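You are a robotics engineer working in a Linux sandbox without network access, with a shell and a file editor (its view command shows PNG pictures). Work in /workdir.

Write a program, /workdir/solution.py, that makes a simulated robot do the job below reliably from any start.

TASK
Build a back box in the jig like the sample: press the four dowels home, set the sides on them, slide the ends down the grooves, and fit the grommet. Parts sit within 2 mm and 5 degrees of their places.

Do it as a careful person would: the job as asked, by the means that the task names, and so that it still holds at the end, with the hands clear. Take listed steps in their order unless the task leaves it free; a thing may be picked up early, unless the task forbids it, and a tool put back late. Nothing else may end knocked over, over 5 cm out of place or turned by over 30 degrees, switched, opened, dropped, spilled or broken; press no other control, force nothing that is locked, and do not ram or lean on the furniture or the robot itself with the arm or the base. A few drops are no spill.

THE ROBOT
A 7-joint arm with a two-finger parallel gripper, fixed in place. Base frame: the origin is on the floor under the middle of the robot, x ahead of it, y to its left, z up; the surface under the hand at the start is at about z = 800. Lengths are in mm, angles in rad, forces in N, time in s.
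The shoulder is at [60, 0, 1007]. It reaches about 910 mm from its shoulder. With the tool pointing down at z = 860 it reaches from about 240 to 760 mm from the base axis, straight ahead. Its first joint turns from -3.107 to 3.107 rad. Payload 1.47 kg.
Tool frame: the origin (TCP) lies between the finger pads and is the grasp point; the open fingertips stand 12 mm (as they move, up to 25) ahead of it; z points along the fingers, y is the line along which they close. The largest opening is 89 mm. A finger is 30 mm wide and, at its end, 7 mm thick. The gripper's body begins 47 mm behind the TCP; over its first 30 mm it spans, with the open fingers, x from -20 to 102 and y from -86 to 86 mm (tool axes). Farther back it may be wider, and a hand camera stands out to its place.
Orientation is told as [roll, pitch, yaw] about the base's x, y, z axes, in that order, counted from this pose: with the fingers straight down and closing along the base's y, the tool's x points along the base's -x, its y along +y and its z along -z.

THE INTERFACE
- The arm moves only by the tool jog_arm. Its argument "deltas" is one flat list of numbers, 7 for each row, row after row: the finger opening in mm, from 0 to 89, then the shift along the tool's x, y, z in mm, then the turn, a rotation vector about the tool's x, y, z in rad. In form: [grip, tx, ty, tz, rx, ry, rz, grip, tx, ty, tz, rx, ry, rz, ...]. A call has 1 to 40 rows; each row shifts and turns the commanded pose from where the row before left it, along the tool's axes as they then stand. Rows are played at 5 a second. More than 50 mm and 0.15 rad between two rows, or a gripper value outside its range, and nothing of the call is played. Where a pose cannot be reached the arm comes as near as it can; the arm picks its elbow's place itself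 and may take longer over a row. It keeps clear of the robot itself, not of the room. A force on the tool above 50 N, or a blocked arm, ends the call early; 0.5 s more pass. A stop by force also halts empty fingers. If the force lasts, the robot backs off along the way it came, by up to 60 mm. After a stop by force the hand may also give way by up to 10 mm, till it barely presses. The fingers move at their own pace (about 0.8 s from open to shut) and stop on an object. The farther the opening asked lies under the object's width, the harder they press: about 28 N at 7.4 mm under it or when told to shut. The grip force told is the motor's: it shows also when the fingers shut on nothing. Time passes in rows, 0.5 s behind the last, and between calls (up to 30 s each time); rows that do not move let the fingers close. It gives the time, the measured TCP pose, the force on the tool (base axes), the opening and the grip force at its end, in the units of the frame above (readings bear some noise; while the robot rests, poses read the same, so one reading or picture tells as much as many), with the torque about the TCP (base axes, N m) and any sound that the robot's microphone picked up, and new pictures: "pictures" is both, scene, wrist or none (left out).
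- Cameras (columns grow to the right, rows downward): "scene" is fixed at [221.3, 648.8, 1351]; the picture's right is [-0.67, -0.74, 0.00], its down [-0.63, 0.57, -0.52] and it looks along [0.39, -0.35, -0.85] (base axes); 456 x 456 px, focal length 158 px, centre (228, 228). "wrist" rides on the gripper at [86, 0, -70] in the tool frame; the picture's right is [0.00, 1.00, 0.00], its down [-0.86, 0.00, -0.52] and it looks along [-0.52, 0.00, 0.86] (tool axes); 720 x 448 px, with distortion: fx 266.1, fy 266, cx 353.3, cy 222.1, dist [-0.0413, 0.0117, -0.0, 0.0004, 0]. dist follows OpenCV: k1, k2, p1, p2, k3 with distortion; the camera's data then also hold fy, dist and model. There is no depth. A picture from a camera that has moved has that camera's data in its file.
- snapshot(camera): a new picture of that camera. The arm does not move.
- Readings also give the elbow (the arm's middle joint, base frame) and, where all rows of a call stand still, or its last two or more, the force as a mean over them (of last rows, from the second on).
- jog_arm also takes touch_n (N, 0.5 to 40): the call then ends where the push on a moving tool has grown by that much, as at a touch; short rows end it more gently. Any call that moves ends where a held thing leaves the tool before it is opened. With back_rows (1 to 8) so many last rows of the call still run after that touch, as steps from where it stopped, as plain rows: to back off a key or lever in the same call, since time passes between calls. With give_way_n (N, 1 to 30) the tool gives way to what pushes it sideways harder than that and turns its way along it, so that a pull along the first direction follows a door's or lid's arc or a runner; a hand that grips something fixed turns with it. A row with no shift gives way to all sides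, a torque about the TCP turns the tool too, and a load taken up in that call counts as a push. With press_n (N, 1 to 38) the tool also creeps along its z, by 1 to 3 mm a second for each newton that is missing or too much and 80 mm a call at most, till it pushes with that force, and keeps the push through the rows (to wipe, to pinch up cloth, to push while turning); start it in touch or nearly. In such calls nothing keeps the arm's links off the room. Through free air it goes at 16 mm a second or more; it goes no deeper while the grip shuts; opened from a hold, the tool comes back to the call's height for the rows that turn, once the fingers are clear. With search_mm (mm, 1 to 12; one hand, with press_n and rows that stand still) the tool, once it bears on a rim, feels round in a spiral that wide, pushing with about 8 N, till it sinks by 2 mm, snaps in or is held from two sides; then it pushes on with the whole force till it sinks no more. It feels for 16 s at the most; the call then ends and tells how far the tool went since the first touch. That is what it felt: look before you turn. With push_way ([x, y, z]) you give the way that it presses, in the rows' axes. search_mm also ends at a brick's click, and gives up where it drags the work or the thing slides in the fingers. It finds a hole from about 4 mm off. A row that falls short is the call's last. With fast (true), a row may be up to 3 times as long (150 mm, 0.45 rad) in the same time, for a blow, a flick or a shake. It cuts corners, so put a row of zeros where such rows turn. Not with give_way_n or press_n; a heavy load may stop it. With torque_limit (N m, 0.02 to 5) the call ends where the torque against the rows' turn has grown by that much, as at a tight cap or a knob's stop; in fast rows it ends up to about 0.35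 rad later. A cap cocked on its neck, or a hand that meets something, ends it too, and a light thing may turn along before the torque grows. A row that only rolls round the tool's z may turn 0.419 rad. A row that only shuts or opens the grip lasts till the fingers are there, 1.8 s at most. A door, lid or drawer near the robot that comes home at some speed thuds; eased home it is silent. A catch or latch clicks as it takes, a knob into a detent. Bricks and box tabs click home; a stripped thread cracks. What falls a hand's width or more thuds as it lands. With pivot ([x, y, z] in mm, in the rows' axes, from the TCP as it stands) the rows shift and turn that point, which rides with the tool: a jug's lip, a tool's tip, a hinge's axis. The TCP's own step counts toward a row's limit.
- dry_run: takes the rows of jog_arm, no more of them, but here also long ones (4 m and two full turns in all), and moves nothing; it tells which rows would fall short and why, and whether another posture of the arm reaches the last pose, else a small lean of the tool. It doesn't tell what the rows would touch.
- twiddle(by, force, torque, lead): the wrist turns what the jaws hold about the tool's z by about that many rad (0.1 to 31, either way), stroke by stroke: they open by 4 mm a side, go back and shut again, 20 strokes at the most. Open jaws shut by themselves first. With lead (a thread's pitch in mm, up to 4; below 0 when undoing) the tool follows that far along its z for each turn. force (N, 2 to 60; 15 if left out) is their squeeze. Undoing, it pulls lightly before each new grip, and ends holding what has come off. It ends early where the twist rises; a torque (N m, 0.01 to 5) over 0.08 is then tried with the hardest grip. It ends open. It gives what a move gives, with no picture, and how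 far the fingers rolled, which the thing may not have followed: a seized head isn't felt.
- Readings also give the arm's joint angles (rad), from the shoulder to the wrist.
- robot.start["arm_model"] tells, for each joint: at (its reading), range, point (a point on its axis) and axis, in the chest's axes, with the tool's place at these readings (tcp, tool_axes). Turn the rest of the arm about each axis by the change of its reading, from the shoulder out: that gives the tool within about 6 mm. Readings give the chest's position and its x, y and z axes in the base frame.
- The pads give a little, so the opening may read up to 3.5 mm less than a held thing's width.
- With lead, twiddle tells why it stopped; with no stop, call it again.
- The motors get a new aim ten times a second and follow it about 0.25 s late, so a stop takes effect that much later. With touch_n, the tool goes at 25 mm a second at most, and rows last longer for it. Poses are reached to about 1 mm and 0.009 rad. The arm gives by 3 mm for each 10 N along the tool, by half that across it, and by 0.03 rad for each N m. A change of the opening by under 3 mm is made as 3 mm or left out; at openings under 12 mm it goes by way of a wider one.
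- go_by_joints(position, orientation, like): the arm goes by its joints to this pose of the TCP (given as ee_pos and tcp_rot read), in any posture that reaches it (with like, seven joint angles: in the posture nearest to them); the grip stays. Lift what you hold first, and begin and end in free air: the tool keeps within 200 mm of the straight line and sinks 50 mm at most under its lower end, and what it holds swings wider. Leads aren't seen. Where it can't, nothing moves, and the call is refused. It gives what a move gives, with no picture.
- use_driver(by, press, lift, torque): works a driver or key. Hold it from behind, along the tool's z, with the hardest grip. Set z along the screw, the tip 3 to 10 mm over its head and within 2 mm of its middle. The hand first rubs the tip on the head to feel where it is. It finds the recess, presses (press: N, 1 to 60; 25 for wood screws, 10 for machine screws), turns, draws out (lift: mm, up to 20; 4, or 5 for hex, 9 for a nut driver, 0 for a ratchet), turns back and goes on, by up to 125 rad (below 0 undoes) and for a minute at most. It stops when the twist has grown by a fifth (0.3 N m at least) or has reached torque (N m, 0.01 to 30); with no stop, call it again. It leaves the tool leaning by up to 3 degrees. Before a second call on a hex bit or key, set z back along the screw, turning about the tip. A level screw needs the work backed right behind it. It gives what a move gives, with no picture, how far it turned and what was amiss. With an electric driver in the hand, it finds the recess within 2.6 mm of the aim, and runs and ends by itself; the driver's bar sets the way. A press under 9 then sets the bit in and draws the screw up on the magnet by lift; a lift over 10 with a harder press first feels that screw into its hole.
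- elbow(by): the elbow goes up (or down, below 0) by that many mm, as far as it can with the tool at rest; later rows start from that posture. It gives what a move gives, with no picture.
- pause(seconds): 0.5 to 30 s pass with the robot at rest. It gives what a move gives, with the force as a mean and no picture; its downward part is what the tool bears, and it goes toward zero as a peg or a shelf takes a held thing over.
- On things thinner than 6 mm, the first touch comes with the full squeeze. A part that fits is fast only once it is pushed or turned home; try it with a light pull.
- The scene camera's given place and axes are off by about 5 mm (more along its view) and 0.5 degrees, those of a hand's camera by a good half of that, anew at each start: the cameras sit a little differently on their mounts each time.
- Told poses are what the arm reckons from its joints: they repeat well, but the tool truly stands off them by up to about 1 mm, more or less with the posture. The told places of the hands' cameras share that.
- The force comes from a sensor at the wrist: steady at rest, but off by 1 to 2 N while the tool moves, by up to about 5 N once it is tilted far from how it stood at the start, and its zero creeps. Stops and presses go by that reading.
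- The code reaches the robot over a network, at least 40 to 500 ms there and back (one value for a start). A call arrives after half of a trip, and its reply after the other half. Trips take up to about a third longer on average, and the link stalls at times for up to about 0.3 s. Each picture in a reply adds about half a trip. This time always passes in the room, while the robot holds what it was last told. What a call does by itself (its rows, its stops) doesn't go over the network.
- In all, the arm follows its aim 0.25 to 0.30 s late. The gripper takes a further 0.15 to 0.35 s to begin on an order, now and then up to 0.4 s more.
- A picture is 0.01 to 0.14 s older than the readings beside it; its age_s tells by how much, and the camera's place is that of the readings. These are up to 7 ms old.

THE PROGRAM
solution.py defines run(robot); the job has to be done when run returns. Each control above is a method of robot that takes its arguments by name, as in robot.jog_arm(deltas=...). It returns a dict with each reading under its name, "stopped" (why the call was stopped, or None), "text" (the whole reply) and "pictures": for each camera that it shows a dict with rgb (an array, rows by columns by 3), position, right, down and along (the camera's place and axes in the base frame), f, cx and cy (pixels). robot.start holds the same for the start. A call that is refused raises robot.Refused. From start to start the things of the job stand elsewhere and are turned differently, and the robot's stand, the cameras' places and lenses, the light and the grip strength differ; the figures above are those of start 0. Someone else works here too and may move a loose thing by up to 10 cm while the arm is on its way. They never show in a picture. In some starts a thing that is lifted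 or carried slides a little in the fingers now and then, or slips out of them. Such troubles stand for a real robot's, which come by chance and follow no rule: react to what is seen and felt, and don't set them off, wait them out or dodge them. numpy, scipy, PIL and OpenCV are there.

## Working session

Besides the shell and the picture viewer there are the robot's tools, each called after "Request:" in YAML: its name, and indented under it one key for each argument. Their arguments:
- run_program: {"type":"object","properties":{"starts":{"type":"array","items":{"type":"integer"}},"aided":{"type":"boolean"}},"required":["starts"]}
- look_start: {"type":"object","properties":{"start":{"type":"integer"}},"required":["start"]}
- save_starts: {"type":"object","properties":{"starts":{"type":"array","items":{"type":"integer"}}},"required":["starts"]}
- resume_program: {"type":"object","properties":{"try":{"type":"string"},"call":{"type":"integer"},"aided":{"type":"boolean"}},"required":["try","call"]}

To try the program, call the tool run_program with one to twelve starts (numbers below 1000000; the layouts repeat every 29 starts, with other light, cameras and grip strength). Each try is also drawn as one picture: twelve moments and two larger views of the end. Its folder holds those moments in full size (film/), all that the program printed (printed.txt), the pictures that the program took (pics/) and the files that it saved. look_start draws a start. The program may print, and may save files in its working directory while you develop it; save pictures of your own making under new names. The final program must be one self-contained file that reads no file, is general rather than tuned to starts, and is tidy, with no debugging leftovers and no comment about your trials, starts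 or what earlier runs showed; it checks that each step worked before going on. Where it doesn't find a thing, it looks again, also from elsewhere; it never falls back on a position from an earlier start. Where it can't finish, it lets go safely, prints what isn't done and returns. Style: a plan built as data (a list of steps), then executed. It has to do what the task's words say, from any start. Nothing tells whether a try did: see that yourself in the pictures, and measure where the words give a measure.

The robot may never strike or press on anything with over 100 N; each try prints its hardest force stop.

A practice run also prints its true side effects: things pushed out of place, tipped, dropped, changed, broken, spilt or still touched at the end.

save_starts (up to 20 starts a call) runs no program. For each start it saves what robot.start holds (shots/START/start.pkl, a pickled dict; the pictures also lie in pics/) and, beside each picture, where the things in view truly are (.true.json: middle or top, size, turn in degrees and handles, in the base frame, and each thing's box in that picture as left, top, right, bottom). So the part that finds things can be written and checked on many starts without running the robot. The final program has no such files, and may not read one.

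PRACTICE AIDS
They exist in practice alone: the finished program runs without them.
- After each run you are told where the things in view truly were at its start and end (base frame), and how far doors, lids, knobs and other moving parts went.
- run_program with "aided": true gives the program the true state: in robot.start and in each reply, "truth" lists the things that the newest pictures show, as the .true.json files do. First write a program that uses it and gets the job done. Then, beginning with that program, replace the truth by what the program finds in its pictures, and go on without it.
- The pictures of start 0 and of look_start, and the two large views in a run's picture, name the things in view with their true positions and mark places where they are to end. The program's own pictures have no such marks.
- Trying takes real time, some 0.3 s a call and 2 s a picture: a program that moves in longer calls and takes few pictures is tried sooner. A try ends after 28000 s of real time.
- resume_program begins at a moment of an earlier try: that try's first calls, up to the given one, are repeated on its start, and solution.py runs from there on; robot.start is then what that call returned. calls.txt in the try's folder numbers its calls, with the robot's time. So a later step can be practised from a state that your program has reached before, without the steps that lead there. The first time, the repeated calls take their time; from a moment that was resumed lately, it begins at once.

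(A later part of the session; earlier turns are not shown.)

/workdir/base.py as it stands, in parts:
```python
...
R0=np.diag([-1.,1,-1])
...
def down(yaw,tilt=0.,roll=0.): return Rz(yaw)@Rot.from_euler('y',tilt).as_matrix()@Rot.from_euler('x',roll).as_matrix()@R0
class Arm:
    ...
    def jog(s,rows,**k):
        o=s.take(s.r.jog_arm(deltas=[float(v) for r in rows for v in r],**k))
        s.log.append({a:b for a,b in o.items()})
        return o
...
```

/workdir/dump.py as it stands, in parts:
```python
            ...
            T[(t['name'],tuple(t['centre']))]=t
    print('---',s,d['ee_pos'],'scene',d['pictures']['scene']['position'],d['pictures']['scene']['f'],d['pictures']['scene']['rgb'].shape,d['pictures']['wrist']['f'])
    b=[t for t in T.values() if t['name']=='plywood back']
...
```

View /workdir/v/a.png

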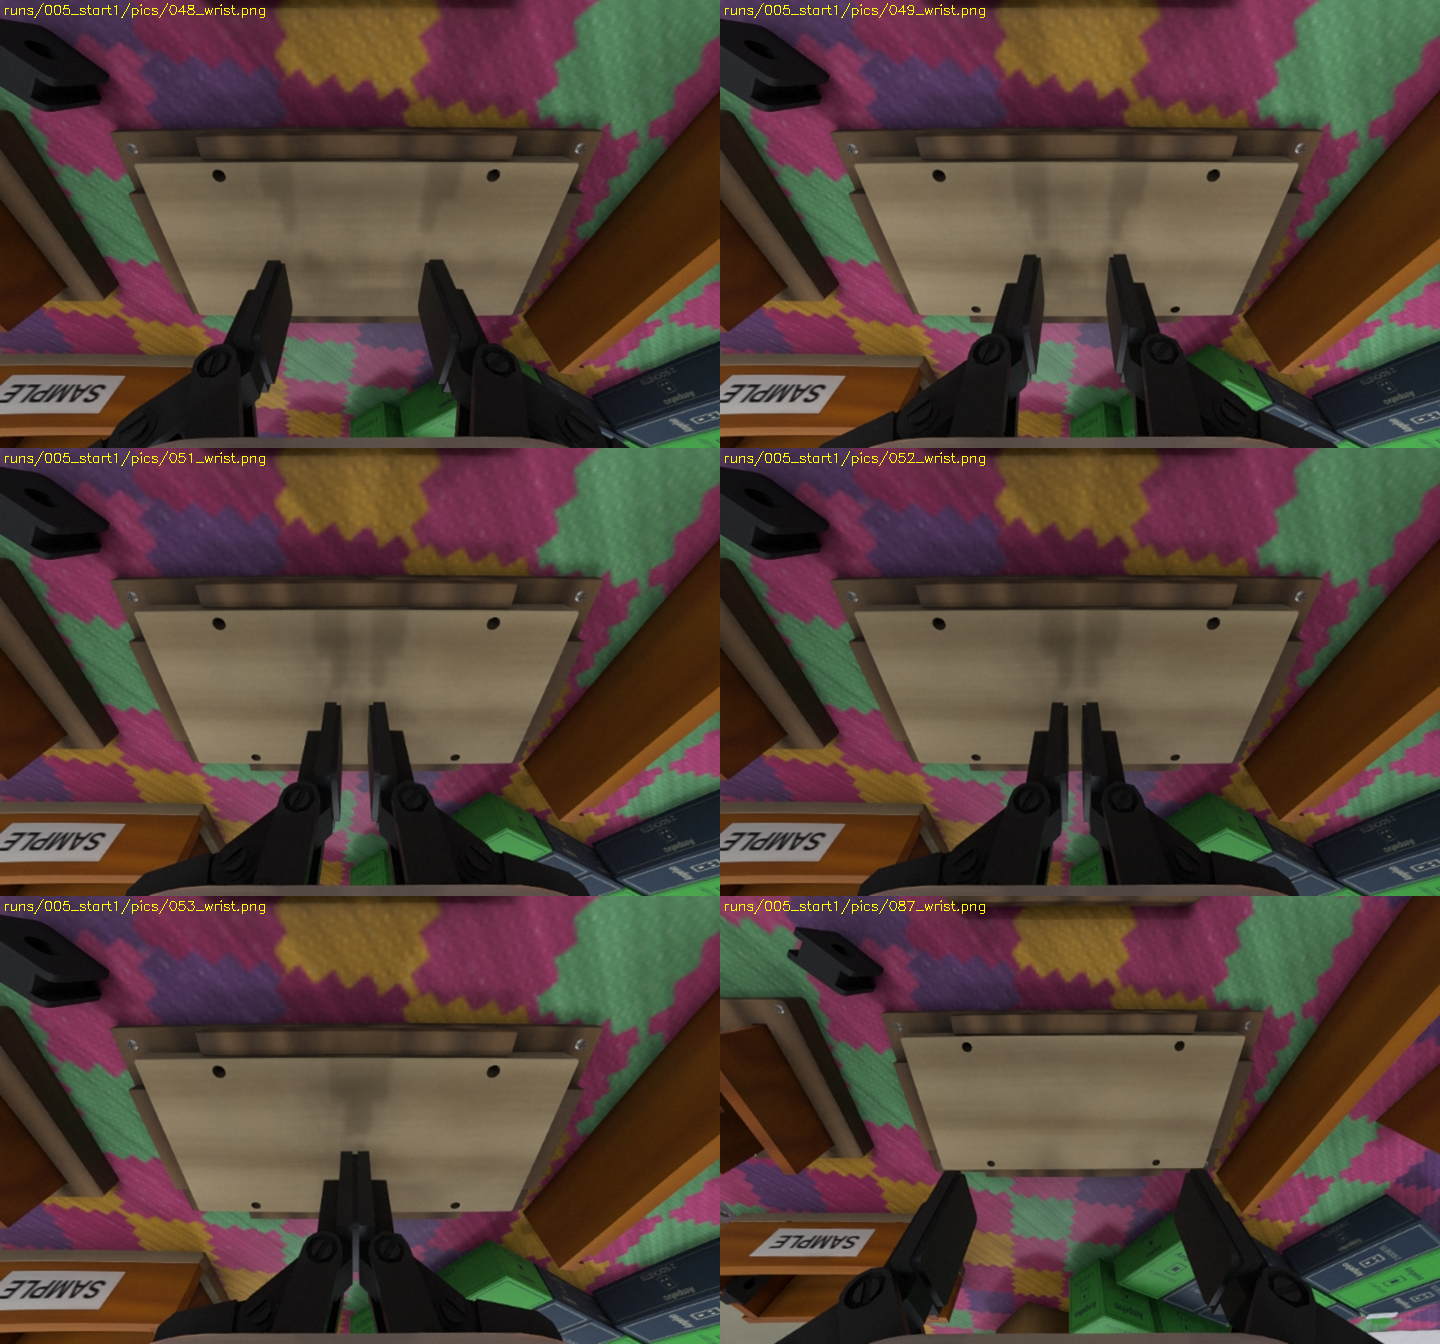

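View /workdir/v/b.png

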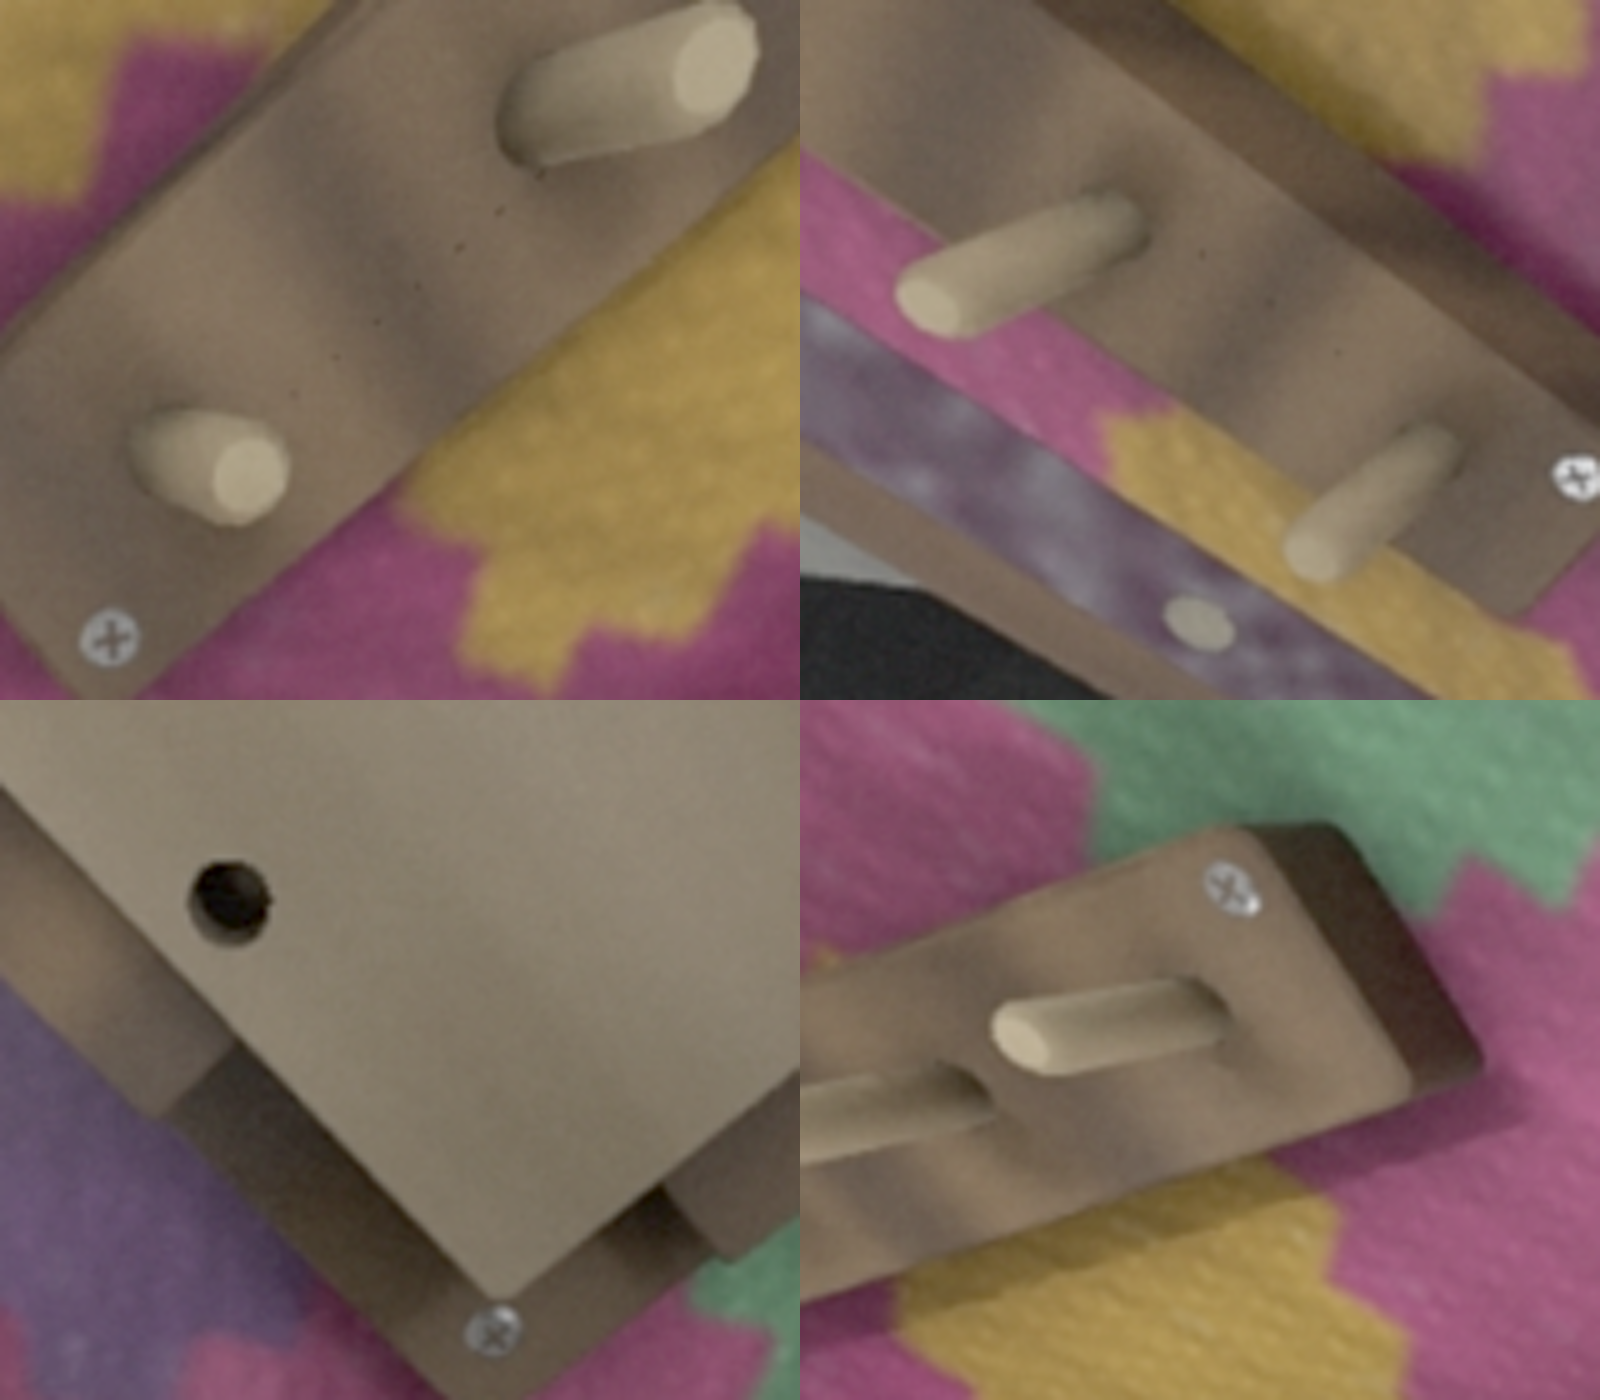

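```bash
cd /workdir; cat > vis0.py <<'E'
import numpy as np, cv2, json, glob
from scipy.spatial.transform import Rotation as Rot
from scipy.optimize import least_squares
from scipy.ndimage import map_coordinates
def Rz(a): return Rot.from_euler('z',a).as_matrix()
class Cam:
    def __init__(s,d,he=np.zeros(6)):
        s.d=d; s.rgb=d['rgb']; R=np.array([d['right'],d['down'],d['along']],float).T
        u,_,v=np.linalg.svd(R); s.R0=u@v; s.p0=np.array(d['position'],float)
        s.f=np.array([d['f'],d.get('fy',d['f'])]); s.c=np.array([d['cx'],d['cy']]); s.k=np.array(d.get('dist',np.zeros(5)),float)
        s.set(he)
    def set(s,he):
        s.p=s.p0+s.R0@he[:3]; s.R=s.R0@Rot.from_rotvec(he[3:6]).as_matrix(); return s
    def dist(s,x):
        k=s.k; r2=(x**2).sum(-1); g=1+k[0]*r2+k[1]*r2**2+k[4]*r2**3; X,Y=x[...,0],x[...,1]
        return np.stack([X*g+2*k[2]*X*Y+k[3]*(r2+2*X*X),Y*g+k[2]*(r2+2*Y*Y)+2*k[3]*X*Y],-1)
    def px(s,P):
        q=(np.asarray(P,float)-s.p)@s.R; return s.dist(q[...,:2]/np.maximum(q[...,2:],1e-3))*s.f+s.c
    def ray(s,uv):
        t=(np.asarray(uv,float)-s.c)/s.f; x=t.copy()
        for _ in range(10): x=x+t-s.dist(x)
        return np.concatenate([x,np.ones(x.shape[:-1]+(1,))],-1)@s.R.T
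    def at(s,uv,z):
        r=s.ray(uv); return s.p+r*((z-s.p[2])/r[...,2:])
    def ortho(s,c,a,z,w,h,res):
        x,y=np.meshgrid(np.arange(-w,w,res),np.arange(h,-h,-res)); P=np.stack([x,y,0*x],-1)@Rz(a).T+[c[0],c[1],z]
        uv=s.px(P).astype(np.float32); return cv2.remap(s.rgb,uv[...,0],uv[...,1],cv2.INTER_CUBIC)
def load(f):
    d=json.load(open(f.replace('.png','.json'))); d['rgb']=cv2.imread(f)[...,::-1].copy(); d['file']=f; return d
def hole(cam,P,r=3.2):
    g=cam.rgb.astype(np.float32).mean(-1); P=np.array(P,float)
    x,y=np.meshgrid(np.arange(-9,9,.25),np.arange(-9,9,.25)); uv=cam.px(P+np.stack([x,y,0*x],-1)).astype(np.float32)
    if uv.min()<2 or uv[...,0].max()>717 or uv[...,1].max()>445: return None
    I=cv2.remap(g,uv[...,0],uv[...,1],cv2.INTER_LINEAR)
    k=np.hypot(*np.meshgrid(np.arange(-5,5.1,.25),np.arange(-5,5.1,.25)))>r
    m=cv2.matchTemplate(I,k.astype(np.float32),cv2.TM_CCOEFF_NORMED); _,sc,_,l=cv2.minMaxLoc(m)
    if sc<.85: return None
    P=P+[-4+l[0]*.25,-4+l[1]*.25,0]
    for it in range(3):
        t=np.linspace(0,2*np.pi,32,endpoint=False); rr=np.arange(1.5,5,.1); D=np.stack([np.cos(t),np.sin(t),0*t],-1)
        uv=cam.px(P+D[:,None]*rr[None,:,None]); I=map_coordinates(g,[uv[...,1],uv[...,0]],order=3,prefilter=True)
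        G=np.maximum(np.diff(I,axis=1),0)**3; e=(G*(rr[1:]-.05)).sum(1)/G.sum(1)
        s=np.linalg.lstsq(np.c_[D[:,:2],np.ones(32)],e,rcond=None)[0]; P[:2]+=s[:2]
    return cam.px(P),s[2],sc
E
cat > cal0.py <<'E'
from vis0 import *
fs=sorted(glob.glob('runs/00[45]_start1/pics/*wrist.png'))
cams=[Cam(load(f)) for f in fs]
S=np.array([[-1,-1],[1,-1],[1,1],[-1,1.]])
def holes(x): return np.c_[S*x[3:5],np.zeros(4)]@Rz(x[2]).T+[x[0],x[1],x[5]]
x=np.r_[380,482,np.radians(-38),60,44,816,np.zeros(6)]
for it in range(3):
    obs=[]
    for i,c in enumerate(cams):
        c.set(x[6:])
        for k,P in enumerate(holes(x)):
            h=hole(c,P)
            if h is not None: obs.append((i,k,*h))
    def res(x):
        H=holes(x); return np.concatenate([cams[i].set(x[6:]).px(H[k])-uv for i,k,uv,_,_ in obs])
    s=least_squares(res,x,loss='soft_l1',f_scale=.5,x_scale='jac'); x=s.x
    print(len(obs),x.round(4),np.std(s.fun))
print(np.sqrt(np.diag(np.linalg.inv(s.jac.T@s.jac))).round(4)*.3)
H=holes(x)
for i,c in enumerate(cams):
    c.set(x[6:]); print(fs[i][5:],[( k,(c.at(uv,x[5])-H[k])[:2].round(2).tolist(),round(r,2)) for j,k,uv,r,sc in obs if j==i])
np.save('he1.npy',x)
E
python3 cal0.py | sed 's/np.float64//g'
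```

```text
71 [ 3.801819e+02  4.816050e+02 -6.688000e-01  6.188980e+01  4.397180e+01
  8.149740e+02 -1.569600e+00 -2.140900e+00  3.163200e+00 -1.000000e-04
  2.100000e-03  6.900000e-03] 0.30795082376330785
90 [ 3.802025e+02  4.815306e+02 -6.690000e-01  6.193560e+01  4.394820e+01
  8.149714e+02 -1.497800e+00 -2.064000e+00  3.164600e+00  6.000000e-04
  1.300000e-03  7.000000e-03] 0.32893045073772154
91 [ 3.802020e+02  4.815303e+02 -6.689000e-01  6.193680e+01  4.395030e+01
  8.149660e+02 -1.479600e+00 -2.070300e+00  3.161000e+00  5.000000e-04
  1.200000e-03  6.900000e-03] 0.3277179312798306
[0.03996 0.04083 0.00042 0.03144 0.03237 0.21687 0.0798  0.13869 0.18675
 0.00042 0.00036 0.0003 ]
004_start1/pics/000_wrist.png [(0, [-0.08, -0.1], (2.84)), (1, [-0.23, -0.18], (2.79)), (2, [0.06, -0.18], (2.66)), (3, [-0.07, 0.09], (2.82))]
004_start1/pics/004_wrist.png [(0, [-0.1, -0.16], (2.81)), (1, [-0.0, -0.15], (2.78)), (2, [-0.06, -0.21], (2.67)), (3, [-0.03, -0.19], (2.8))]
004_start1/pics/009_wrist.png [(0, [-0.16, 0.14], (2.94)), (1, [-0.23, 0.1], (2.91)), (2, [-0.4, -0.11], (2.84)), (3, [-0.2, 0.0], (2.81))]
004_start1/pics/014_wrist.png [(0, [0.01, -0.24], (2.79)), (1, [-0.31, -0.33], (2.87)), (2, [-0.65, -0.85], (2.77)), (3, [-0.2, -0.4], (2.7))]
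004_start1/pics/019_wrist.png [(1, [0.07, -0.12], (2.89)), (2, [0.17, -0.26], (2.85))]
004_start1/pics/024_wrist.png []
004_start1/pics/028_wrist.png []
004_start1/pics/033_wrist.png []
004_start1/pics/038_wrist.png []
004_start1/pics/042_wrist.png [(1, [0.22, 0.0], (2.97)), (2, [0.57, 0.47], (2.91))]
004_start1/pics/047_wrist.png [(1, [-0.37, 0.12], (2.95))]
004_start1/pics/052_wrist.png [(0, [0.2, 0.06], (2.83)), (1, [-0.02, 0.18], (2.83)), (2, [-0.15, 0.07], (2.64)), (3, [0.24, 0.04], (2.7))]
004_start1/pics/058_wrist.png [(0, [0.24, -0.6], (2.78)), (1, [1.6, -1.73], (2.56))]
004_start1/pics/063_wrist.png [(0, [0.02, -0.0], (2.75)), (1, [-0.5, 0.08], (2.73)), (2, [-0.26, -0.15], (2.69))]
004_start1/pics/068_wrist.png [(0, [1.51, -1.19], (2.6))]
005_start1/pics/000_wrist.png [(0, [-0.08, -0.1], (2.84)), (1, [-0.23, -0.18], (2.79)), (2, [0.06, -0.18], (2.66)), (3, [-0.07, 0.09], (2.82))]
005_start1/pics/048_wrist.png [(0, [-0.13, 0.14], (2.95)), (1, [-0.13, 0.12], (2.93))]
005_start1/pics/049_wrist.png [(0, [-0.12, 0.14], (2.95)), (1, [-0.14, 0.11], (2.92)), (2, [-0.24, -0.03], (2.86)), (3, [-0.09, 0.09], (2.81))]
005_start1/pics/051_wrist.png [(0, [-0.13, 0.13], (2.95)), (1, [-0.13, 0.12], (2.93)), (2, [-0.23, -0.04], (2.86)), (3, [-0.08, 0.1], (2.84))]
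005_start1/pics/052_wrist.png [(0, [-0.13, 0.13], (2.96)), (1, [-0.14, 0.12], (2.93)), (2, [-0.22, -0.03], (2.86)), (3, [-0.08, 0.11], (2.86))]
005_start1/pics/053_wrist.png [(0, [-0.13, 0.12], (2.95)), (1, [-0.14, 0.1], (2.92)), (2, [-0.26, -0.04], (2.86)), (3, [-0.09, 0.11], (2.85))]
005_start1/pics/087_wrist.png [(0, [0.45, -0.12], (2.91)), (1, [0.48, -0.01], (2.86)), (2, [0.36, -0.09], (2.81)), (3, [0.45, -0.09], (2.81))]
005_start1/pics/088_wrist.png [(0, [0.46, -0.3], (2.84)), (1, [0.42, -0.14], (2.81)), (2, [0.16, -0.25], (2.71)), (3, [0.25, -0.42], (2.8))]
005_start1/pics/089_wrist.png [(0, [0.02, -0.45], (2.93)), (1, [-0.2, 0.13], (2.9)), (2, [-0.85, -0.24], (2.8)), (3, [-0.32, -0.81], (2.8))]
005_start1/pics/090_wrist.png [(0, [0.16, -0.12], (2.92)), (1, [0.27, -0.22], (2.84)), (2, [0.24, -0.16], (2.84)), (3, [0.26, -0.08], (2.8))]
005_start1/pics/092_wrist.png [(0, [0.06, -0.06], (2.87)), (1, [-0.03, 0.06], (2.94)), (3, [0.1, -0.26], (2.81))]
005_start1/pics/093_wrist.png [(0, [0.27, -0.08], (2.97)), (1, [0.56, -0.09], (2.84)), (2, [0.41, -0.08], (2.81))]
005_start1/pics/094_wrist.png [(0, [0.05, -0.31], (2.95)), (1, [0.22, -0.22], (2.81)), (2, [0.28, -0.17], (2.77)), (3, [-0.05, -0.13], (2.84))]
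005_start1/pics/096_wrist.png [(0, [-0.07, -0.07], (2.9)), (1, [0.21, -0.38], (2.75)), (2, [0.49, -0.1], (2.82)), (3, [-0.06, 0.1], (2.94))]
005_start1/pics/097_wrist.png [(0, [-0.14, -0.33], (2.89)), (1, [0.32, -1.0], (2.85)), (2, [0.54, -0.46], (2.79)), (3, [-0.02, -0.06], (2.85))]
005_start1/pics/098_wrist.png [(0, [0.04, 0.2], (2.84)), (1, [0.08, -0.42], (2.89)), (2, [0.42, 0.13], (2.9)), (3, [0.2, 0.32], (2.91))]
```

```bash
cd /workdir; cat > ex3.py <<'E'
def run(robot):
    A=Arm(robot)
    T=robot.start['truth']
    if isinstance(T,dict): T=T['things']
    g=lambda n:[t for t in T if t['name']==n]
    b=g('plywood back')[0]; c=np.array(b['centre']); a=np.radians(b['yaw'])
    L=lambda x,y,z: np.array([c[0],c[1],0])+Rz(a)@[x,y,0]+[0,0,z]
    y0=a+np.pi/2
    print(robot.dry_run(deltas=[89,10,0,0,0,0,0]))
    print(robot.dry_run(deltas=[89,-900,0,0,0,0,0]))
    S=dict(p=A.p.copy(),R=np.array(robot.start['arm_model']['tool_axes']).T)
    S['R']=Rot.from_matrix(S['R']).as_matrix()
    def mv(p,R=None,still=0,**k):
        R=S['R'] if R is None else R
        rows=A.rows(p,R,p0=S['p'],R_0=S['R'])+[[A.grip,0,0,0,0,0,0]]*still
        o=A.jog(rows,**k); S['p']=np.array(p,float);S['R']=R
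        print(np.round(p,2),np.round(Rot.from_matrix(R@R0).as_euler('xyz',True),2),'->',A.p,np.round(A.p-p,2),np.round(np.degrees(o['tcp_rot']),1),o['contact_force'],o['stopped'] and 'STOP',o['time_s'])
        return o
    A.grip=30
    mv(L(0,0,870),down(y0),2,pictures='wrist')
    for ax in range(3):
        d=np.eye(3)[ax]*.2
        for i in range(12): mv(S['p']+d)
        for i in range(12): mv(S['p']-d)
    for ax in (0,2):
        d=np.eye(3)[ax]*np.radians(.15)
        for i in range(8): mv(S['p'],Rot.from_rotvec(d).as_matrix()@S['R'])
        for i in range(8): mv(S['p'],Rot.from_rotvec(-d).as_matrix()@S['R'])
    p0=S['p'].copy()
    for d in ([20,0,0],[-20,0,0],[0,20,0],[0,-20,0],[0,0,20],[0,0,-20]):
        mv(p0+d); mv(p0,still=3,pictures='wrist')
    pickle.dump(A.log,open('log.pkl','wb'))
E
cat base.py ex3.py > solution.py
```

```text
(no output)
```

Request:
run_program:
  starts: [1]
  aided: true

```text
start 1: the program ran to its end; ended at 109 s after 119 calls; force stops 0; side effects: none; picture: runs/006_start1/film.png
truly, at the start (base frame, mm): grooved side middle [244.0, 558.0, 821.0], turned 37.0 degrees; grooved side middle [119.0, 595.0, 821.0], turned 32.0 degrees; plain end middle [513.0, 358.0, 825.0], turned -38.0 degrees; notched end middle [550.0, 328.0, 825.0], turned -38.0 degrees; cable grommet middle [420.0, 339.0, 813.0], turned -171.0 degrees; wooden dowel middle [267.0, 412.0, 817.0], turned -38.0 degrees; wooden dowel middle [291.0, 393.0, 817.0], turned -38.0 degrees; wooden dowel middle [314.0, 375.0, 817.0], turned -38.0 degrees; wooden dowel middle [338.0, 356.0, 817.0], turned -38.0 degrees; plywood back middle [380.0, 482.0, 811.0], turned -38.0 degrees; sample box middle [662.0, 476.0, 826.0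], turned -38.0 degrees; four-switch carton middle [405.0, 670.0, 815.0], turned 106.0 degrees; three-socket carton middle [495.0, 689.0, 829.0], turned -76.0 degrees
truly, at the end (base frame, mm): grooved side middle [244.0, 558.0, 821.0], turned 37.0 degrees; grooved side middle [119.0, 595.0, 821.0], turned 32.0 degrees; plain end middle [513.0, 358.0, 825.0], turned -38.0 degrees; cable grommet middle [420.0, 339.0, 813.0], turned -171.0 degrees; plywood back middle [380.0, 482.0, 811.0], turned -38.0 degrees; four-switch carton middle [405.0, 670.0, 815.0], turned 106.0 degrees; three-socket carton middle [495.0, 689.0, 829.0], turned -76.0 degrees; two-socket carton middle [389.0, 727.0, 815.0], turned 105.0 degrees; sample box middle [662.0, 476.0, 826.0], turned -38.0 degrees; two-socket carton middle [373.0, 784.0, 815.0], turned -74.0 degrees; three-socket carton middle [475.0, 784.0, 835.0], turned -74.0 degrees; two-socket carton middle [256.0, 784.0, 815.0], turned -74.0 degrees; four-switch carton middle [358.0, 841.0, 815.0], turned 105.0 degrees; three-socket carton middle [455.0, 855.0, 835.0], turned -75.0 degrees; four-switch carton middle [240.0, 841.0, 815.0], turned 106.0 degrees; shipping carton lid middle [576.0, 834.0, 890.0], turned to -0.0 degrees (shut 0.0, open 170.0)
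truly, parts that move: shipping carton lid turns from 0 (shut) to 170 (open) degrees: -0 at the start, -0 to -0 on the way, -0 at the end
[ 0.   0.2 52.9] [0.0, -0.1, 0.2] None 86.3
[380. 482. 870.] [ 0.   0.  53.2] -> [380.5 482.1 869.8] [ 0.5  0.1 -0.2] [ 0.   0.2 52.9] [0.2, -0.1, 0.3] None 87.2
[380. 482. 870.] [ 0.    0.   53.05] -> [380.5 482.1 869.8] [ 0.5  0.1 -0.2] [ 0.   0.2 52.9] [0.2, -0.1, 0.3] None 88.1
[380. 482. 870.] [ 0.   0.  52.9] -> [380.5 482.1 869.8] [ 0.5  0.1 -0.2] [ 0.   0.2 52.9] [0.1, -0.1, 0.2] None 89.0
[380. 482. 870.] [ 0.    0.   52.75] -> [380.5 482.1 869.8] [ 0.5  0.1 -0.2] [ 0.   0.2 52.9] [0.2, -0.1, 0.3] None 89.8
[380. 482. 870.] [ 0.   0.  52.6] -> [380.5 482.1 869.8] [ 0.5  0.1 -0.2] [ 0.   0.2 52.9] [0.2, -0.1, 0.3] None 90.7
[380. 482. 870.] [ 0.    0.   52.45] -> [380.5 482.1 869.8] [ 0.5  0.1 -0.2] [ 0.   0.2 52.4] [0.1, -0.1, 0.1] None 91.6
[380. 482. 870.] [ 0.   0.  52.3] -> [380.5 482.1 869.8] [ 0.5  0.1 -0.2] [ 0.   0.2 52.4] [0.1, -0.3, 0.2] None 92.5
[380. 482. 870.] [ 0.    0.   52.15] -> [380.5 482.1 869.8] [ 0.5  0.1 -0.2] [ 0.   0.2 52.4] [0.1, -0.3, 0.2] None 93.3
[380. 482. 870.] [ 0.  0. 52.] -> [380.5 482.1 869.8] [ 0.5  0.1 -0.2] [ 0.   0.2 51.9] [0.0, -0.3, 0.3] None 94.2
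[400. 482. 870.] [ 0.  0. 52.] -> [400.2 482.5 870.2] [0.2 0.5 0.2] [ 0.   0.2 52. ] [0.0, -0.4, 0.3] None 95.1
[380. 482. 870.] [ 0.  0. 52.] -> [380.1 482.1 870.3] [0.1 0.1 0.3] [ 0.   0.2 51.9] [0.1, -0.3, 0.3] None 96.6
[360. 482. 870.] [ 0.  0. 52.] -> [360.  481.5 870.2] [ 0.  -0.5  0.2] [ 0.   0.2 51.9] [-0.1, -0.2, 0.3] None 97.7
[380. 482. 870.] [ 0.  0. 52.] -> [380.  481.8 869.7] [ 0.  -0.2 -0.3] [ 0.   0.2 51.9] [-0.1, -0.3, 0.1] None 99.2
[380. 502. 870.] [ 0.  0. 52.] -> [380.4 501.8 869.9] [ 0.4 -0.2 -0.1] [-0.1  0.2 51.9] [0.3, -0.4, 0.5] None 100.1
[380. 482. 870.] [ 0.  0. 52.] -> [380.  481.9 869.8] [ 0.  -0.1 -0.2] [ 0.   0.2 51.9] [0.2, -0.2, 0.3] None 101.6
[380. 462. 870.] [ 0.  0. 52.] -> [379.4 461.9 869.9] [-0.6 -0.1 -0.1] [ 0.   0.1 51.9] [0.0, -0.2, 0.4] None 102.7
[380. 482. 870.] [ 0.  0. 52.] -> [379.7 482.2 869.6] [-0.3  0.2 -0.4] [ 0.   0.2 51.9] [0.1, -0.5, 0.4] None 104.2
[380. 482. 890.] [ 0.  0. 52.] -> [379.3 481.7 889.2] [-0.7 -0.3 -0.8] [ 0.   0.3 51.9] [-0.1, -0.3, 0.0] None 105.2
[380. 482. 870.] [ 0.  0. 52.] -> [379.9 481.7 869.6] [-0.1 -0.3 -0.4] [ 0.   0.2 51.9] [0.1, -0.5, 0.3] None 106.7
[380. 482. 850.] [ 0.  0. 52.] -> [380.3 482.1 849.7] [ 0.3  0.1 -0.3] [ 0.   0.2 51.9] [0.3, -0.3, 0.4] None 107.6
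[380. 482. 870.] [ 0.  0. 52.] -> [379.8 482.  869.8] [-0.2  0.  -0.2] [ 0.   0.2 51.9] [0.1, -0.5, 0.3] None 109.1
```

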